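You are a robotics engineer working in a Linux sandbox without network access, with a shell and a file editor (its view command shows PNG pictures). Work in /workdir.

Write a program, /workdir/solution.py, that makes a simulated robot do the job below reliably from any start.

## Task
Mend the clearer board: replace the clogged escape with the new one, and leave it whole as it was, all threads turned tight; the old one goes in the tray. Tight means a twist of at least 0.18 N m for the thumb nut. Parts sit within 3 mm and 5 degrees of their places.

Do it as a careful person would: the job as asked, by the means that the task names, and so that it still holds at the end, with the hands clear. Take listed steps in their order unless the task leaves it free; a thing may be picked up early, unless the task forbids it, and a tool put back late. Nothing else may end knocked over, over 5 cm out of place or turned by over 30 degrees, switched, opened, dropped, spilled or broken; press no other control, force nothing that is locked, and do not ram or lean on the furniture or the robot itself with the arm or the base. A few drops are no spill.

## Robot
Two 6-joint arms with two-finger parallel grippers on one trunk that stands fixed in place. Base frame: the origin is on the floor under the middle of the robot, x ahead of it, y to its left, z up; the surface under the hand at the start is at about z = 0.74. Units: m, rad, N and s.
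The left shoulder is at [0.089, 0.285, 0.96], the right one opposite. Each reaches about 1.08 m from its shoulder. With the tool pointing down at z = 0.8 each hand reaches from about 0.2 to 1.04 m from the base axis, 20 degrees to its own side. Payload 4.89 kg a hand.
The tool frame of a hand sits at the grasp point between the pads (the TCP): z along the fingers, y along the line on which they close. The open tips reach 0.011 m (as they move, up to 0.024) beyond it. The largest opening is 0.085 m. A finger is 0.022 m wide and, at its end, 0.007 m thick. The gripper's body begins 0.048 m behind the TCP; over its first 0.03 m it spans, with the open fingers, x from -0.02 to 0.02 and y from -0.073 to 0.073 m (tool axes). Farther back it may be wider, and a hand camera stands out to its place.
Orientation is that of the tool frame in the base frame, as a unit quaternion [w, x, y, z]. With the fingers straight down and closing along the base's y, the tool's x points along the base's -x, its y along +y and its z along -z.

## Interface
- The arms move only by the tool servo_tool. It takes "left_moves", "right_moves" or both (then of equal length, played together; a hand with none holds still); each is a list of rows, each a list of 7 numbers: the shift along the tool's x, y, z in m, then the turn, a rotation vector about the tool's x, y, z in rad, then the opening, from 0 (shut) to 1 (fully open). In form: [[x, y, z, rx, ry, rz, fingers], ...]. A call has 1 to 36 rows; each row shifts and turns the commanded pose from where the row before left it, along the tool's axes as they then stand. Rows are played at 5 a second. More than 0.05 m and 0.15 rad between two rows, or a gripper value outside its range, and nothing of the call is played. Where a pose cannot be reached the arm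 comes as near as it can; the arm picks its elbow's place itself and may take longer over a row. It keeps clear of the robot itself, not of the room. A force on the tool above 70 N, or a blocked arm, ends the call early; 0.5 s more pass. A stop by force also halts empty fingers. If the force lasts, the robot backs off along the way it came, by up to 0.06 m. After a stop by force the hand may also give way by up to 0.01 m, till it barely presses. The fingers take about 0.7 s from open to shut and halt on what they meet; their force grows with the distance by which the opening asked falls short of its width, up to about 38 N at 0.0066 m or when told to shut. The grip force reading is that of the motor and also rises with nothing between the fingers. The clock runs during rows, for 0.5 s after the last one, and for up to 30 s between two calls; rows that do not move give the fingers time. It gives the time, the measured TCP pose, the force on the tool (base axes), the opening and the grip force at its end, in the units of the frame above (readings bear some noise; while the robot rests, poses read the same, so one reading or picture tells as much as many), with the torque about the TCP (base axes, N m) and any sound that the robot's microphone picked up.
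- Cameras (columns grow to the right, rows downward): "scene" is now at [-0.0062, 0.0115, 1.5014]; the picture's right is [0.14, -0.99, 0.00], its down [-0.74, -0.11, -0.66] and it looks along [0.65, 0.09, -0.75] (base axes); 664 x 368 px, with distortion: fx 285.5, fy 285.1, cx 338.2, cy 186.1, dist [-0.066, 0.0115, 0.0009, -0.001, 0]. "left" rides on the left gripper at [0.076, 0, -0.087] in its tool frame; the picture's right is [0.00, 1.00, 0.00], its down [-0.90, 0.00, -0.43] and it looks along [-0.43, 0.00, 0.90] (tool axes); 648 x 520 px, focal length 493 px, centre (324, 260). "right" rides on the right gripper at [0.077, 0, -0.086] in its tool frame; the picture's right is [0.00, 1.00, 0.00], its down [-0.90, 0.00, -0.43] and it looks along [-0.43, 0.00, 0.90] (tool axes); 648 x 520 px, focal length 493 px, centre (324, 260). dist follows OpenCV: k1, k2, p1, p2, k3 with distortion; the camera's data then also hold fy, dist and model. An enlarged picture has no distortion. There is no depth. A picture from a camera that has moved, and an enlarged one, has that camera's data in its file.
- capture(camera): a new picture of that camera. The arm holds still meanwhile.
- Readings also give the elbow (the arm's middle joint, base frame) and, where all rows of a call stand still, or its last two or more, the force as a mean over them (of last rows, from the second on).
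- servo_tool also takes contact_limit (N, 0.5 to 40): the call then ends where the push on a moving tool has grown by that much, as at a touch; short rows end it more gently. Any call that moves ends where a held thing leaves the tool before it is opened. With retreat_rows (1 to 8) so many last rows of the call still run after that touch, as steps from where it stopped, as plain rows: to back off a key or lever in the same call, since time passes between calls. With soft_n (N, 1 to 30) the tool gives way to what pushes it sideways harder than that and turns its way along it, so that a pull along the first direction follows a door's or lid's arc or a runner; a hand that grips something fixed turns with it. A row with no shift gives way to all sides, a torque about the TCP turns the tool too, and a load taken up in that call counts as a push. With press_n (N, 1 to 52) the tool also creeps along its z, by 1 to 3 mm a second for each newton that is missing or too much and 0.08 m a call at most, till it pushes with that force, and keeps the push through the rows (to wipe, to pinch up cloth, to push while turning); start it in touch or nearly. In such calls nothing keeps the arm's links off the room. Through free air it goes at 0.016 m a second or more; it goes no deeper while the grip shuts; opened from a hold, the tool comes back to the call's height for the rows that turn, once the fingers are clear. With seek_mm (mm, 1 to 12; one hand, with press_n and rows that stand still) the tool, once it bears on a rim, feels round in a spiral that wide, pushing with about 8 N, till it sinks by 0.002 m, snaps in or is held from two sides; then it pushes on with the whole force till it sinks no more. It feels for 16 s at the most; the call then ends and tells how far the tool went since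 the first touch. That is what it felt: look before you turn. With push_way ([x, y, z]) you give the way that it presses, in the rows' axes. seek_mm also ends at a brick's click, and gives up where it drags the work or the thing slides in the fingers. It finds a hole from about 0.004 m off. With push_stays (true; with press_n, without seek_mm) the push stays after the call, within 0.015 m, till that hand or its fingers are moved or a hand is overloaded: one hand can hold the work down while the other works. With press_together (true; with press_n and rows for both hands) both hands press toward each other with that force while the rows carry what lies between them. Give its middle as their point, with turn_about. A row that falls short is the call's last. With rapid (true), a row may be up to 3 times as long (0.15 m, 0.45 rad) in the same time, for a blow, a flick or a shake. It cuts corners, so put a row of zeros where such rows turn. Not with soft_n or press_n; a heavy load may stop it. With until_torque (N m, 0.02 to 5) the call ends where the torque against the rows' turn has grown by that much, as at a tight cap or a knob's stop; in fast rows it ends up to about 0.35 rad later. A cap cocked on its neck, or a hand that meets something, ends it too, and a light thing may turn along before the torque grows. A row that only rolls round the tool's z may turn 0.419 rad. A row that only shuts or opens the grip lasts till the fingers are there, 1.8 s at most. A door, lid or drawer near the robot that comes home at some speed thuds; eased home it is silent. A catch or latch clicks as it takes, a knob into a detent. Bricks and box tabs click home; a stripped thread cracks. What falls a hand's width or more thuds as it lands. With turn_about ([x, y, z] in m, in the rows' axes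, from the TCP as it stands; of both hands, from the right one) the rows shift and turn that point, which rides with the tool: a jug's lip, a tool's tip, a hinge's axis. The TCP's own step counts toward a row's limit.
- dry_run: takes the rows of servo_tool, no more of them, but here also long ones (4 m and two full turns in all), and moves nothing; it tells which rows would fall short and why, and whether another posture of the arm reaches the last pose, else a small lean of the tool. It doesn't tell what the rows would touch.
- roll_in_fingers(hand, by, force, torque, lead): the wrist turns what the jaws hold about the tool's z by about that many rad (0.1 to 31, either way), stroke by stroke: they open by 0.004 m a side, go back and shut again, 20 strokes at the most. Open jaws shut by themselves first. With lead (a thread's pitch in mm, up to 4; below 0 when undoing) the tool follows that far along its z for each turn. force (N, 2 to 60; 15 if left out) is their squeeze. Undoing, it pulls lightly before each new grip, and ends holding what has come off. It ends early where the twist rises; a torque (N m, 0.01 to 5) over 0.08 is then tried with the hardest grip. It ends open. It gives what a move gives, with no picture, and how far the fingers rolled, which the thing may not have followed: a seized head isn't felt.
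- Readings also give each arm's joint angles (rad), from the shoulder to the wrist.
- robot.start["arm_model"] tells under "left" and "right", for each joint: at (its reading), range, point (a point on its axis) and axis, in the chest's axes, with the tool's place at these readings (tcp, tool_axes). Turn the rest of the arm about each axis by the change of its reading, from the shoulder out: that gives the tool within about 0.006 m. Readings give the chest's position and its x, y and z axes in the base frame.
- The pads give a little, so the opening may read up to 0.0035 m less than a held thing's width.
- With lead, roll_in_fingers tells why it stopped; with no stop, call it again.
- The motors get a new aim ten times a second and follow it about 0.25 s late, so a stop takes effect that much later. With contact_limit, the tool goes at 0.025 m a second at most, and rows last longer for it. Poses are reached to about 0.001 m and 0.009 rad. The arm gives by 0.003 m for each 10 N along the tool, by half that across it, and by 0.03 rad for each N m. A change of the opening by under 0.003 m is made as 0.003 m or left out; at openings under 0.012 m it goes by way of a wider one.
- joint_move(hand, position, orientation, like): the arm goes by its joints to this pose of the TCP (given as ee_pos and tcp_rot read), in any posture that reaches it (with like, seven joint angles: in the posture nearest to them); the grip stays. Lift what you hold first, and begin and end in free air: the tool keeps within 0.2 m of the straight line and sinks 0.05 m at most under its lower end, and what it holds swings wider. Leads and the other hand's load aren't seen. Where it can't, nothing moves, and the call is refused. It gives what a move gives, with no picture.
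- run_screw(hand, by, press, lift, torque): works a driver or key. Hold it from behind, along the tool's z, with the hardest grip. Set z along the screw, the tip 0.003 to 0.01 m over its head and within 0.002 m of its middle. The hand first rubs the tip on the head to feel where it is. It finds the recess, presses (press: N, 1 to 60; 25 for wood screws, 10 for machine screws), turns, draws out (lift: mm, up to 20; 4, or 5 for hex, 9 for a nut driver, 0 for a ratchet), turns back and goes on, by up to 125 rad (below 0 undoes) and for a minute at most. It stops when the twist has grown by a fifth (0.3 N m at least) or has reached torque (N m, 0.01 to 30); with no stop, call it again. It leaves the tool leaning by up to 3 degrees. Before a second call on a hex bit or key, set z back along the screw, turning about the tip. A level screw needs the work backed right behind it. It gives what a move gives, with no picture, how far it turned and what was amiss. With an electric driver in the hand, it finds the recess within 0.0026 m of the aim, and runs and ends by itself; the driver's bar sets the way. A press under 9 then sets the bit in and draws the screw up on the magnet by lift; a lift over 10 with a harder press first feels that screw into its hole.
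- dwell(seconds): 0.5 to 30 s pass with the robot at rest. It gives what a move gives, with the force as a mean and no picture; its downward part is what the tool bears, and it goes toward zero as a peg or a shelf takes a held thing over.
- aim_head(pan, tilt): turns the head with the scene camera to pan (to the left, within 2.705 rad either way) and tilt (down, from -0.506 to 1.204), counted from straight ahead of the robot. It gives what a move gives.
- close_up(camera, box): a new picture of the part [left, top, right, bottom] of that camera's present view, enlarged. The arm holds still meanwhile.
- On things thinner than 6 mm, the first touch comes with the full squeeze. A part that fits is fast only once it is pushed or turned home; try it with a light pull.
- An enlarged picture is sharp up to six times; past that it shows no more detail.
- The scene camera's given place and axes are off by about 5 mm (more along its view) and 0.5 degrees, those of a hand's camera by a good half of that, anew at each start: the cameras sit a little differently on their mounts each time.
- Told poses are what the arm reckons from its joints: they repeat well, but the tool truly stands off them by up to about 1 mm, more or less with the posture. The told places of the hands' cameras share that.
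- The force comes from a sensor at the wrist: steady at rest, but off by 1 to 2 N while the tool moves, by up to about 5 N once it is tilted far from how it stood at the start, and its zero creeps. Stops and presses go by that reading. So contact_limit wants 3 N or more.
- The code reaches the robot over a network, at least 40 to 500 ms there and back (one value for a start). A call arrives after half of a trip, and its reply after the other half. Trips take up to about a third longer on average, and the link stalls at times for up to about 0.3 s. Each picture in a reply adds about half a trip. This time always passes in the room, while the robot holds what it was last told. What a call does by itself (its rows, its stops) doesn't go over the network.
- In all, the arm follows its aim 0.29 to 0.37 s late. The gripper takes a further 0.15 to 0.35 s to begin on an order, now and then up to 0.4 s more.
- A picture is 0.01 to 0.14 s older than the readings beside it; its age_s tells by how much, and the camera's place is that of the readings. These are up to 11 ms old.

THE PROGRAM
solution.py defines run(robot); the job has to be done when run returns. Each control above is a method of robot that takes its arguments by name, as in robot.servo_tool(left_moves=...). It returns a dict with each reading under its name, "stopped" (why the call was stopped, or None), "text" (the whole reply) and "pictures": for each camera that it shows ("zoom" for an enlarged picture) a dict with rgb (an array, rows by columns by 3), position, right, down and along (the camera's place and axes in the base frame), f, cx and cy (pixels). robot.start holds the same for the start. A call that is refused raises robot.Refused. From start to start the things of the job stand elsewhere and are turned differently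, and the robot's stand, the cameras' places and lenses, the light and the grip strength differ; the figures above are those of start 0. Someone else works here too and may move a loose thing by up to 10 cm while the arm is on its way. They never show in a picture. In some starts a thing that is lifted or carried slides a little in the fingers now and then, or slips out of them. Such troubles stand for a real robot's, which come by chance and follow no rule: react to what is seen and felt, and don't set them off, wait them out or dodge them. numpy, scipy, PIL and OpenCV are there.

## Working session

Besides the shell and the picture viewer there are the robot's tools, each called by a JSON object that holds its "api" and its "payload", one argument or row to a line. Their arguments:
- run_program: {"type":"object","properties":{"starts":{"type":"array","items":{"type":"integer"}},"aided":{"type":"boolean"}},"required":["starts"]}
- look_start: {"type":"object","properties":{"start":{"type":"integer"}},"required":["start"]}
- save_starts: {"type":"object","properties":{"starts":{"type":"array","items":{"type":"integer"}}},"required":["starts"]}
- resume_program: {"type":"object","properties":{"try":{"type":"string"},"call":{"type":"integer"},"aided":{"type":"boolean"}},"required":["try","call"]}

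Start 0 reads:
time_s: 0.0
left_ee_pos: [0.5251, 0.3844, 1.0152]
left_tcp_rot: [0.001, -0.001, 1.0, 0.0]
left_ft_force: [0.1, 0.0, -0.1]
left_ft_torque: [0.0, 0.02, 0.01]
left_grip_width: 0.0853
left_grasp_force: 0.0
left_joint angles: [-0.215, -0.058, 0.0, 1.958, 1.902, 1.571, -0.213]
left_elbow: [0.038, 0.408, 1.3841]
right_ee_pos: [0.6094, -0.1211, 0.9862]
right_tcp_rot: [-0.001, 0.0, 1.0, 0.0]
right_ft_force: [-0.1, -0.1, 0.2]
right_ft_torque: [0.01, -0.01, 0.0]
right_grip_width: 0.0853
right_grasp_force: 0.1
right_joint angles: [0.281, 0.34, 0.0, 1.574, 1.915, 1.571, 0.283]
right_elbow: [0.1951, -0.3741, 1.3609]
chest position: [0.0001, -0.0001, 0.96]
chest axes: [[1.0, 0.0004, 0.0], [-0.0004, 1.0, 0.0], [0.0, 0.0, 1.0]]
head pan, tilt: [0.143, 0.848]
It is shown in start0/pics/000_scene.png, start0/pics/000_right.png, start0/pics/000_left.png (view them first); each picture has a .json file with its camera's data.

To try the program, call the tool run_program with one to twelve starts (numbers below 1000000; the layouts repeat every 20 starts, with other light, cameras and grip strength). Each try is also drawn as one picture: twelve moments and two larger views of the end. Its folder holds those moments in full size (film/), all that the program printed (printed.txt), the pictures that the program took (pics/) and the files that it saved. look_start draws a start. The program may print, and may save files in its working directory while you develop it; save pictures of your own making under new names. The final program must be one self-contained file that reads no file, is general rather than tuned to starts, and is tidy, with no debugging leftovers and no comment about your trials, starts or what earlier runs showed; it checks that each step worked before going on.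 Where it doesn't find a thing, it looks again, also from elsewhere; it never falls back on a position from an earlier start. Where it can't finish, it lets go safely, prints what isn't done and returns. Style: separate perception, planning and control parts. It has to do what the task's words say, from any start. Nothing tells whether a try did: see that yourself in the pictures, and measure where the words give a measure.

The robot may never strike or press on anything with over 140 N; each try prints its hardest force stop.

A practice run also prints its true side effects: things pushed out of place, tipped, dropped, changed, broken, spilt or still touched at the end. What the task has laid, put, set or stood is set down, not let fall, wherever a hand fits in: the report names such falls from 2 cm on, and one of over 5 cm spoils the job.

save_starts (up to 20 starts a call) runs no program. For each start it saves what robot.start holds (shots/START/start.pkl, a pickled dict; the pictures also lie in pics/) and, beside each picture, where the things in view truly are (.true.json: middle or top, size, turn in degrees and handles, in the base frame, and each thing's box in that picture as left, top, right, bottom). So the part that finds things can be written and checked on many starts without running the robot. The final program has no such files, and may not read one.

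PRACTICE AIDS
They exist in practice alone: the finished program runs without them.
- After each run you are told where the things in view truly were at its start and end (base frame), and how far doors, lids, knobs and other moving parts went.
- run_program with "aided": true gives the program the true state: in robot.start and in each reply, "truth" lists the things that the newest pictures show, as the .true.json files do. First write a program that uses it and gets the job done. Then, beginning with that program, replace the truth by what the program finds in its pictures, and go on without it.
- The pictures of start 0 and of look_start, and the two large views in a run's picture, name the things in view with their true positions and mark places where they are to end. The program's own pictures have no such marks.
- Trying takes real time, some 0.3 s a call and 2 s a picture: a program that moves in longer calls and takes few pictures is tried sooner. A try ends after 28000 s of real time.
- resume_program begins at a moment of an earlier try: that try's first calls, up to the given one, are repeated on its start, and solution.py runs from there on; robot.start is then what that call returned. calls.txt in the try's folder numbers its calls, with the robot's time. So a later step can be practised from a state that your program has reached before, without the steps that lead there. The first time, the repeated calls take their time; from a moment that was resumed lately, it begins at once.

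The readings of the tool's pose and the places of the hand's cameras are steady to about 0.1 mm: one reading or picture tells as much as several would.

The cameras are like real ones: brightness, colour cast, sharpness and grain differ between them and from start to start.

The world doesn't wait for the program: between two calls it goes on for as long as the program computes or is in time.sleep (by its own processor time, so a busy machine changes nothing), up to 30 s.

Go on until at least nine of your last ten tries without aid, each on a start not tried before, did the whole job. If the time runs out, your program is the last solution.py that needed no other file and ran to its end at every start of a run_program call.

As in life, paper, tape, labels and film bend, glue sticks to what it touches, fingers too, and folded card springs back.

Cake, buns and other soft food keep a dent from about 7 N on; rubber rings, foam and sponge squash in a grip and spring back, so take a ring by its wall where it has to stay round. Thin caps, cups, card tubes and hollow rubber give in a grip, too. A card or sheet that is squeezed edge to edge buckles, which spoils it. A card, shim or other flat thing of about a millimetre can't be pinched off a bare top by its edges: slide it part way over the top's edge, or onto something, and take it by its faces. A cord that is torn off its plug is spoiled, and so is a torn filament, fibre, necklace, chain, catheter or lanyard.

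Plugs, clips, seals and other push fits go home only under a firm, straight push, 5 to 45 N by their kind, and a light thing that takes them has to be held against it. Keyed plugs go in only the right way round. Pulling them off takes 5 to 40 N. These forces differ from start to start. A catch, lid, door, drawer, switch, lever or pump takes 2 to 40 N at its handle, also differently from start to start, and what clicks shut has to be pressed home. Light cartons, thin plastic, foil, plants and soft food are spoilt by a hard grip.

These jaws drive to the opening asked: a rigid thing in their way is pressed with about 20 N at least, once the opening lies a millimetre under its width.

```bash
cd /workdir; ls -laR . | head -50; cat start0/pics/*.json; nproc; free -g; python3 -c "import cv2, numpy, scipy; print(cv2.__version__, numpy.__version__, scipy.__version__)"
```

```text
.:
total 16
drwxr-xr-x  4 agent agent 4096 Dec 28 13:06 .
drwxr-xr-x 22 root  root  4096 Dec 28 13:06 ..
drwxr-xr-x  2 agent agent 4096 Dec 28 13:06 pics
drwxr-xr-x  3 agent agent 4096 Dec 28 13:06 start0

./pics:
total 8
drwxr-xr-x 2 agent agent 4096 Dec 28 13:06 .
drwxr-xr-x 4 agent agent 4096 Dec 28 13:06 ..

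./start0:
total 12
drwxr-xr-x 3 agent agent 4096 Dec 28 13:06 .
drwxr-xr-x 4 agent agent 4096 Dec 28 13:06 ..
drwxr-xr-x 2 agent agent 4096 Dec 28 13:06 pics

./start0/pics:
total 1188
drwxr-xr-x 2 agent agent   4096 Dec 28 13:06 .
drwxr-xr-x 3 agent agent   4096 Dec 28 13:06 ..
-rw-r--r-- 1 agent agent    191 Jan  1  1970 000_left.json
-rw-r--r-- 1 agent agent 476171 Jan  1  1970 000_left.png
-rw-r--r-- 1 agent agent    196 Jan  1  1970 000_right.json
-rw-r--r-- 1 agent agent 412834 Jan  1  1970 000_right.png
-rw-r--r-- 1 agent agent    276 Jan  1  1970 000_scene.json
-rw-r--r-- 1 agent agent 299511 Jan  1  1970 000_scene.png
{"position": [0.4498, 0.3842, 1.1023], "right": [-0.0001, 1.0, 0.0002], "down": [0.9023, 0.0, 0.4311], "along": [0.4311, 0.0002, -0.9023], "f": 493.0, "cx": 324.0, "cy": 260.0, "age_s": 0.03}{"position": [0.533, -0.1225, 1.0724], "right": [0.0021, 1.0, 0.0009], "down": [0.9033, -0.0023, 0.4291], "along": [0.4291, -0.0001, -0.9033], "f": 493.0, "cx": 324.0, "cy": 260.0, "age_s": 0.048}{"position": [-0.0062, 0.0115, 1.5014], "right": [0.1434, -0.9897, 0.0], "down": [-0.7425, -0.1076, -0.6612], "along": [0.6543, 0.0948, -0.7502], "f": 285.5, "cx": 338.2, "cy": 186.1, "fy": 285.1, "dist": [-0.066, 0.0115, 0.0009, -0.001, 0], "model": "radial", "age_s": 0.052}2
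               total        used        free      shared  buff/cache   available
Mem:               3           0           3           0           0           3
Swap:              0           0           0
4.12.0 2.3.5 1.16.1
```

View /workdir/start0/pics/000_scene.png

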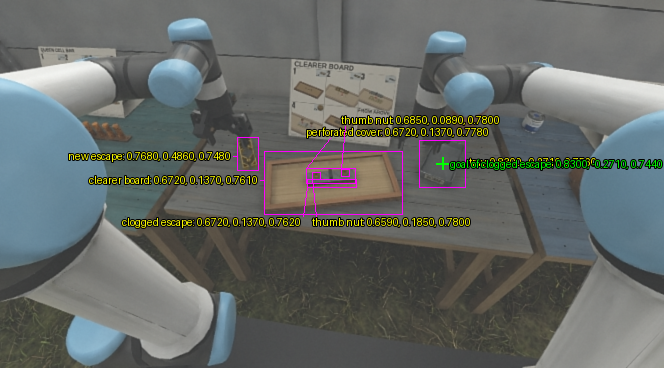

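View /workdir/start0/pics/000_right.png

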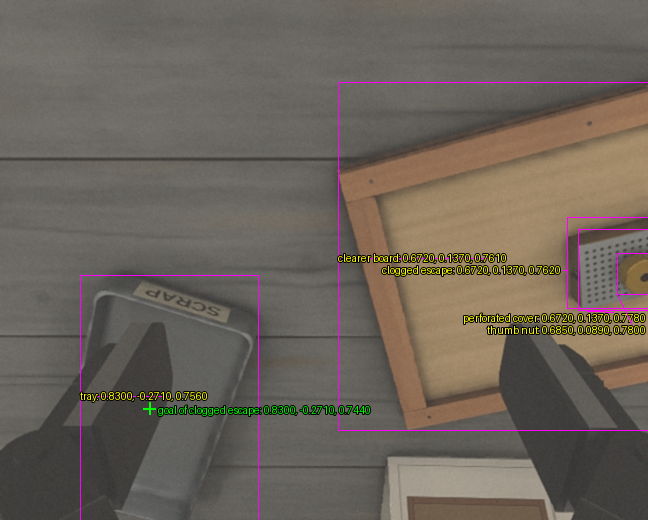

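View /workdir/start0/pics/000_left.png

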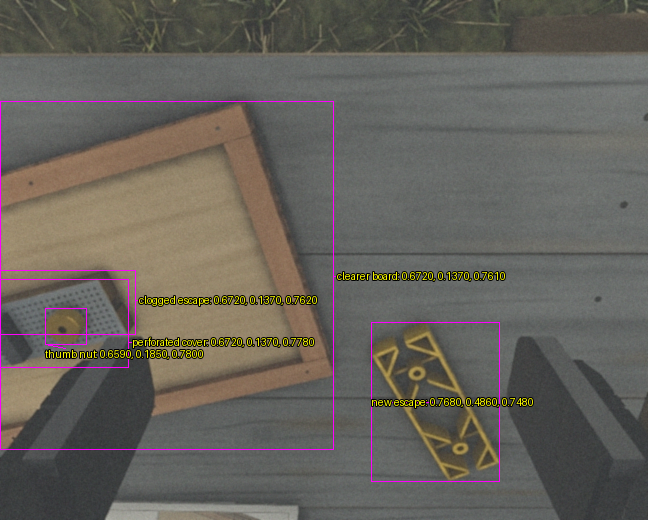

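{"api": "save_starts", "payload": {
  "starts": [0,1,2,3,4,5,6,7,8,9,10,11,12,13,14,15,16,17,18,19]
}}

```text
shots/0: start.pkl, pics/000_scene.true.json, pics/000_right.true.json, pics/000_left.true.json
shots/1: start.pkl, pics/000_scene.true.json, pics/000_right.true.json, pics/000_left.true.json
shots/2: start.pkl, pics/000_scene.true.json, pics/000_right.true.json, pics/000_left.true.json
shots/3: start.pkl, pics/000_scene.true.json, pics/000_right.true.json, pics/000_left.true.json
shots/4: start.pkl, pics/000_scene.true.json, pics/000_right.true.json, pics/000_left.true.json
shots/5: start.pkl, pics/000_scene.true.json, pics/000_right.true.json, pics/000_left.true.json
shots/6: start.pkl, pics/000_scene.true.json, pics/000_right.true.json, pics/000_left.true.json
shots/7: start.pkl, pics/000_scene.true.json, pics/000_right.true.json, pics/000_left.true.json
shots/8: start.pkl, pics/000_scene.true.json, pics/000_right.true.json, pics/000_left.true.json
shots/9: start.pkl, pics/000_scene.true.json, pics/000_right.true.json, pics/000_left.true.json
shots/10: start.pkl, pics/000_scene.true.json, pics/000_right.true.json, pics/000_left.true.json
shots/11: start.pkl, pics/000_scene.true.json, pics/000_right.true.json, pics/000_left.true.json
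shots/12: start.pkl, pics/000_scene.true.json, pics/000_right.true.json, pics/000_left.true.json
shots/13: start.pkl, pics/000_scene.true.json, pics/000_right.true.json, pics/000_left.true.json
shots/14: start.pkl, pics/000_scene.true.json, pics/000_right.true.json, pics/000_left.true.json
shots/15: start.pkl, pics/000_scene.true.json, pics/000_right.true.json, pics/000_left.true.json
shots/16: start.pkl, pics/000_scene.true.json, pics/000_right.true.json, pics/000_left.true.json
shots/17: start.pkl, pics/000_scene.true.json, pics/000_right.true.json, pics/000_left.true.json
shots/18: start.pkl, pics/000_scene.true.json, pics/000_right.true.json, pics/000_left.true.json
shots/19: start.pkl, pics/000_scene.true.json, pics/000_right.true.json, pics/000_left.true.json
```

```bash
cd /workdir; cat > solution.py <<'EOF'
import numpy as np
from PIL import Image
def run(robot):
    s = robot.start
    print({k: (v if k not in ('pictures',) else list(v)) for k, v in s.items()})
    r = robot.close_up(camera='scene', box=[280, 50, 410, 155])
    print(r['text'])
    print({k: v for k, v in r['pictures']['zoom'].items() if k != 'rgb'}, r['pictures']['zoom']['rgb'].shape)
    r = robot.close_up(camera='scene', box=[285, 150, 385, 205])
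    r = robot.close_up(camera='left', box=[350, 310, 520, 490])
    r = robot.close_up(camera='left', box=[0, 250, 160, 390])
    print(r['text'])
    print({k: v for k, v in r['pictures']['zoom'].items() if k != 'rgb'}, r['pictures']['zoom']['rgb'].shape)
    print([m for m in dir(robot)])
EOF
```

```text
(no output)
```

{"api": "run_program", "payload": {
  "starts": [0],
  "aided": true
}}

```text
start 0: the program ran to its end; ended at 2 s after 4 calls; force stops 0; side effects: none; picture: runs/002_start0/film.png
truly, at the start (base frame, m): clearer board middle [0.672, 0.137, 0.761], turned -74.0 degrees; new escape middle [0.768, 0.486, 0.748], turned 28.0 degrees; perforated cover middle [0.672, 0.137, 0.778], turned -74.0 degrees; thumb nut middle [0.659, 0.185, 0.78], turned -74.0 degrees; thumb nut middle [0.685, 0.089, 0.78], turned -74.0 degrees; clogged escape middle [0.672, 0.137, 0.762], turned -74.0 degrees; tray top [0.83, -0.271, 0.744], turned -110.0 degrees; tray middle [0.83, -0.271, 0.756], turned -110.0 degrees
truly, at the end (base frame, m): clearer board middle [0.672, 0.137, 0.761], turned -74.0 degrees; new escape middle [0.768, 0.486, 0.748], turned 28.0 degrees; perforated cover middle [0.672, 0.137, 0.778], turned -74.0 degrees; thumb nut middle [0.659, 0.185, 0.78], turned -74.0 degrees; thumb nut middle [0.685, 0.089, 0.78], turned -74.0 degrees; clogged escape middle [0.672, 0.137, 0.762], turned -74.0 degrees; tray top [0.83, -0.271, 0.744], turned -110.0 degrees; tray middle [0.83, -0.271, 0.756], turned -110.0 degrees
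0.21363], 'range': [[-2.96706, 2.96706], [-1.65806, 1.95477], [0.0, 0.0], [0.03491, 2.86234], [-1.15192, 4.76475], [-2.96706, 2.96706], [-3.05433, 3.05433]], 'point': [[0.06, 0.42, 0.0], [0.0894, 0.2852, 0.0], [0.0894, 0.2852, 0.0], [0.0378, 0.408, 0.4243], [0.4001, 0.487, 0.2972], [0.4271, 0.363, 0.2972], [0.5249, 0.3842, 0.1973]], 'axis': [[0.0, 0.0, -1.0], [-0.2132, 0.977, 0.0], [0.0, 0.0, 0.0], [-0.2132, 0.977, 0.0], [0.2132, -0.977, 0.0], [0.977, 0.2132, 0.0009], [-0.0011, 0.0004, 1.0]], 'slides': [False, False, False, False, False, False, False], 'tcp': [0.5251, 0.3842, 0.0553], 'tool_axes': [[-1.0, -0.0013, -0.0011], [-0.0013, 1.0, -0.0004], [0.0011, -0.0004, -1.0]]}, 'right': {'at': [0.28187, 0.34086, 0.0, 1.57446, 1.91445, 1.57027, 0.28274], 'range': [[-2.96706, 2.96706], [-1.65806, 1.95477], [0.0, 0.0], [0.03491, 2.86234], [-1.15192, 4.76475], [-2.96706, 2.96706], [-3.05433, 3.05433]], 'point': [[0.06, -0.42, 0.0], [0.0216, -0.2874, 0.0], [0.0216, -0.2874, 0.0], [0.1945, -0.3738, 0.4005], [0.5489, -0.2711, 0.2681], [0.5136, -0.1491, 0.2681], [0.6096, -0.1213, 0.168]], 'axis': [[0.0, 0.0, 1.0], [-0.2782, 0.9605, 0.0], [0.0, 0.0, 0.0], [-0.2782, 0.9605, 0.0], [0.2782, -0.9605, 0.0], [-0.9605, -0.2782, 0.001], [-0.0011, 0.0003, -1.0]], 'slides': [False, False, False, False, False, False, False], 'tcp': [0.6094, -0.1213, 0.026], 'tool_axes': [[-1.0, 0.0009, 0.0011], [0.0009, 1.0, 0.0003], [-0.0011, 0.0003, -1.0]]}}}
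3.43 times; it has an f, cx and cy of its own
{'position': array([-0.0062,  0.0114,  1.5014]), 'right': array([ 0.143 , -0.9897,  0.    ]), 'down': array([-0.7425, -0.1073, -0.6612]), 'along': array([ 0.6544,  0.0946, -0.7502]), 'f': 978.8, 'cx': 307.6, 'cy': 477.2, 'age_s': 0.02} (370, 664, 3)
3.71 times; it has an f, cx and cy of its own
{'position': array([0.4498, 0.3842, 1.1023]), 'right': array([-1.e-04,  1.e+00,  2.e-04]), 'down': array([0.9023, 0.    , 0.4312]), 'along': array([ 4.312e-01,  2.000e-04, -9.023e-01]), 'f': 1831.1, 'cx': 1203.4, 'cy': 37.1, 'age_s': 0.023} (520, 648, 3)
['Refused', '__class__', '__delattr__', '__dict__', '__dir__', '__doc__', '__eq__', '__firstlineno__', '__format__', '__ge__', '__getattr__', '__getattribute__', '__getstate__', '__gt__', '__hash__', '__init__', '__init_subclass__', '__le__', '__lt__', '__module__', '__ne__', '__new__', '__reduce__', '__reduce_ex__', '__repr__', '__setattr__', '__sizeof__', '__static_attributes__', '__str__', '__subclasshook__', '__weakref__', '_answer', '_n', 'start']
```

```bash
cd /workdir; ls -R runs | head -50; cat runs/002_start0/printed.txt | head -c 5000; echo; cat runs/002_start0/calls.txt; cat shots/0/pics/000_scene.true.json
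```

```text
runs:
002_start0

runs/002_start0:
calls.txt
film
film.png
pics
printed.txt
solution.py

runs/002_start0/film:
00_0s.png
01_0s.png
02_0s.png
03_0s.png
04_0s.png
05_0s.png
06_2s.png
07_2s.png
08_2s.png
09_2s.png
10_2s.png
11_2s.png

runs/002_start0/pics:
000_left.json
000_left.png
000_right.json
000_right.png
000_scene.json
000_scene.png
001_zoom.json
001_zoom.png
002_zoom.json
002_zoom.png
003_zoom.json
003_zoom.png
004_zoom.json
004_zoom.png
{'stopped': None, 'text': 'time_s: 0.0\nleft_ee_pos: [0.5251, 0.3844, 1.0152]\nleft_tcp_rot: [0.001, -0.001, 1.0, 0.0]\nleft_ft_force: [0.1, 0.0, -0.1]\nleft_ft_torque: [0.0, 0.02, 0.01]\nleft_grip_width: 0.0853\nleft_grasp_force: 0.0\nleft_joint angles: [-0.215, -0.058, 0.0, 1.958, 1.902, 1.571, -0.213]\nleft_elbow: [0.038, 0.408, 1.3841]\nright_ee_pos: [0.6094, -0.1211, 0.9862]\nright_tcp_rot: [-0.001, 0.0, 1.0, 0.0]\nright_ft_force: [-0.1, -0.1, 0.2]\nright_ft_torque: [0.01, -0.01, 0.0]\nright_grip_width: 0.0853\nright_grasp_force: 0.1\nright_joint angles: [0.281, 0.34, 0.0, 1.574, 1.915, 1.571, 0.283]\nright_elbow: [0.1951, -0.3741, 1.3609]\nchest position: [0.0001, -0.0001, 0.96]\nchest axes: [[1.0, 0.0004, 0.0], [-0.0004, 1.0, 0.0], [0.0, 0.0, 1.0]]\nhead pan, tilt: [0.143, 0.848]', 'time_s': 0.0, 'left_ee_pos': [0.5251, 0.3844, 1.0152], 'left_tcp_rot': [0.001, -0.001, 1.0, 0.0], 'left_ft_force': [0.1, 0.0, -0.1], 'left_ft_torque': [0.0, 0.02, 0.01], 'left_grip_width': 0.0853, 'left_grasp_force': 0.0, 'left_joint angles': [-0.215, -0.058, 0.0, 1.958, 1.902, 1.571, -0.213], 'left_elbow': [0.038, 0.408, 1.3841], 'right_ee_pos': [0.6094, -0.1211, 0.9862], 'right_tcp_rot': [-0.001, 0.0, 1.0, 0.0], 'right_ft_force': [-0.1, -0.1, 0.2], 'right_ft_torque': [0.01, -0.01, 0.0], 'right_grip_width': 0.0853, 'right_grasp_force':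 0.1, 'right_joint angles': [0.281, 0.34, 0.0, 1.574, 1.915, 1.571, 0.283], 'right_elbow': [0.1951, -0.3741, 1.3609], 'chest position': [0.0001, -0.0001, 0.96], 'chest axes': [[1.0, 0.0004, 0.0], [-0.0004, 1.0, 0.0], [0.0, 0.0, 1.0]], 'head pan, tilt': [0.143, 0.848], 'truth': [{'name': 'clearer board', 'centre': [0.672, 0.137, 0.761], 'size': [0.46, 0.23, 0.042], 'yaw': -74.0, 'tilt': 0, 'foot_top_z': [0.74, 0.782]}, {'name': 'new escape', 'centre': [0.768, 0.486, 0.748], 'size': [0.17, 0.052, 0.016], 'yaw': 28.0, 'tilt': 0, 'foot_top_z': [0.74, 0.756]}, {'name': 'perforated cover', 'centre': [0.672, 0.137, 0.778], 'size': [0.17, 0.052, 0.017], 'yaw': -74.0, 'tilt': 0, 'foot_top_z': [0.77, 0.787]}, {'name': 'thumb nut', 'centre': [0.659, 0.185, 0.78], 'size': [0.026, 0.026, 0.015], 'yaw': -74.0, 'tilt': 0, 'foot_top_z': [0.772, 0.787]}, {'name': 'thumb nut', 'centre': [0.685, 0.089, 0.78], 'size': [0.026, 0.026, 0.015], 'yaw': -74.0, 'tilt': 0, 'foot_top_z': [0.772, 0.787]}, {'name': 'clogged escape', 'centre': [0.672, 0.137, 0.762], 'size': [0.17, 0.052, 0.016], 'yaw': -74.0, 'tilt': 0, 'foot_top_z': [0.754, 0.77]}, {'name': 'tray', 'top': [0.83, -0.271, 0.744], 'size': [0.112, 0.222], 'yaw': -110.0}, {'name': 'tray', 'centre': [0.83, -0.271, 0.756], 'size': [0.12, 0.23, 0.032], 'yaw': -110.0, 'tilt': 0, 'foot_top_z': [0.74, 0.772]}], 'pictures': ['scene', 'right', 'left'], 'arm_model': {'left': {'at': [-0.21485, -0.05725, 0.00017, 1.95808, 1.90189, 1.5701, -0.21363], 'range': [[-2.96706, 2.96706], [-1.65806, 1.95477], [0.0, 0.0], [0.03491, 2.86234], [-1.15192, 4.76475], [-2.96706, 2.96706], [-3.05433, 3.05433]], 'point': [[0.06, 0.42, 0.0], [0.0894, 0.2852, 0.0], [0.0894, 0.2852, 0.0], [0.0378, 0.408, 0.4243], [0.4001, 0.487, 0.2972], [0.4271, 0.363, 0.2972], [0.5249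, 0.3842, 0.1973]], 'axis': [[0.0, 0.0, -1.0], [-0.2132, 0.977, 0.0], [0.0, 0.0, 0.0], [-0.2132, 0.977, 0.0], [0.2132, -0.977, 0.0], [0.977, 0.2132, 0.0009], [-0.0011, 0.0004, 1.0]], 'slides': [False, False, False, False, False, False, False], 'tcp': [0.5251, 0.3842, 0.0553], 'tool_axes': [[-1.0, -0.0013, -0.0011], [-0.0013, 1.0, -0.0004], [0.0011, -0.0004, -1.0]]}, 'right': {'at': [0.28187, 0.34086, 0.0, 1.57446, 1.91445, 1.57027, 0.28274], 'range': [[-2.96706, 2.96706], [-1.65806, 1.95477], [0.0, 0.0], [0.03491, 2.86234], [-1.15192, 4.76475], [-2.96706, 2.96706], [-3.05433, 3.05433]], 'point': [[0.06, -0.42, 0.0], [0.0216, -0.2874, 0.0], [0.0216, -0.2874, 0.0], [0.1945, -0.3738, 0.4005], [0.5489, -0.2711, 0.2681], [0.5136, -0.1491, 0.2681], [0.6096, -0.1213, 0.168]], 'axis': [[0.0, 0.0, 1.0], [-0.2782, 0.9605, 0.0], [0.0, 0.0, 0.0], [-0.2782, 0.9605, 0.0], [0.2782, -0.9605, 0.0], [-0.9605, -0.2782, 0.001], [-0.0011, 0.0003, -1.0]], 'slides': [False, False, False, False, False, False, False], 'tcp': [0.6094, -0.1213, 0.026], 'tool_axes': [[-1.0, 0.0009, 0.0011], [0.0009, 1.0, 0.0003], [-0.0011, 0.0003, -1.0]]}}}
3.43 times; it has an f, cx and cy of its own
{'position': array([-0.0062,  0.0114,  1.5014]), 'right': array([ 0.143 , -0.9897,  0.    ]), 'down': array([-0.7425, -0.1073, -0.6612]), 'along': array([ 0.6544,  0.0946, -0.7502]), 'f': 978.8, 'cx': 307.6, 'cy': 477.2, 'age_s': 0.02} (370, 664, 3)
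3.71 times; it has an f, cx and cy of its own
{'position': array([0.4498, 0.3842, 1.1023]), 'right': array([-1.e-04,  1.e+00,  2.e-04]), 'down': array([0.9023, 0.    , 0.4312]), 'along': array([ 4.312e-01,  2.000e-04, -9.023e-01]), 'f': 1831.1, 'cx': 1203.4, 'cy': 37.1, 'age_s': 0.023} (520, 648, 3)
['Refused', '__class__', '__delattr__', '__dict__', '__dir__', '__doc__', '__eq__', '__firstlineno__', '__format__', '__ge__', '_
1 0.2 s close_up
2 0.7 s close_up
3 1.2 s close_up
4 1.7 s close_up
{"time_s": 0.0, "things": [{"name": "clearer board", "centre": [0.672, 0.137, 0.761], "size": [0.46, 0.23, 0.042], "yaw": -74.0, "tilt": 0, "foot_top_z": [0.74, 0.782], "box": [264, 151, 402, 214]}, {"name": "new escape", "centre": [0.768, 0.486, 0.748], "size": [0.17, 0.052, 0.016], "yaw": 28.0, "tilt": 0, "foot_top_z": [0.74, 0.756], "box": [237, 137, 258, 170]}, {"name": "perforated cover", "centre": [0.672, 0.137, 0.778], "size": [0.17, 0.052, 0.017], "yaw": -74.0, "tilt": 0, "foot_top_z": [0.77, 0.787], "box": [306, 168, 355, 183]}, {"name": "thumb nut", "centre": [0.659, 0.185, 0.78], "size": [0.026, 0.026, 0.015], "yaw": -74.0, "tilt": 0, "foot_top_z": [0.772, 0.787], "box": [312, 172, 320, 179]}, {"name": "thumb nut", "centre": [0.685, 0.089, 0.78], "size": [0.026, 0.026, 0.015], "yaw": -74.0, "tilt": 0, "foot_top_z": [0.772, 0.787], "box": [341, 169, 349, 176]}, {"name": "clogged escape", "centre": [0.672, 0.137, 0.762], "size": [0.17, 0.052, 0.016], "yaw": -74.0, "tilt": 0, "foot_top_z": [0.754, 0.77], "box": [307, 179, 356, 187]}, {"name": "tray", "top": [0.83, -0.271, 0.744], "size": [0.112, 0.222], "yaw": -110.0}, {"name": "tray", "centre": [0.83, -0.271, 0.756], "size": [0.12, 0.23, 0.032], "yaw": -110.0, "tilt": 0, "foot_top_z": [0.74, 0.772], "box": [419, 140, 465,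 187]}]}
```

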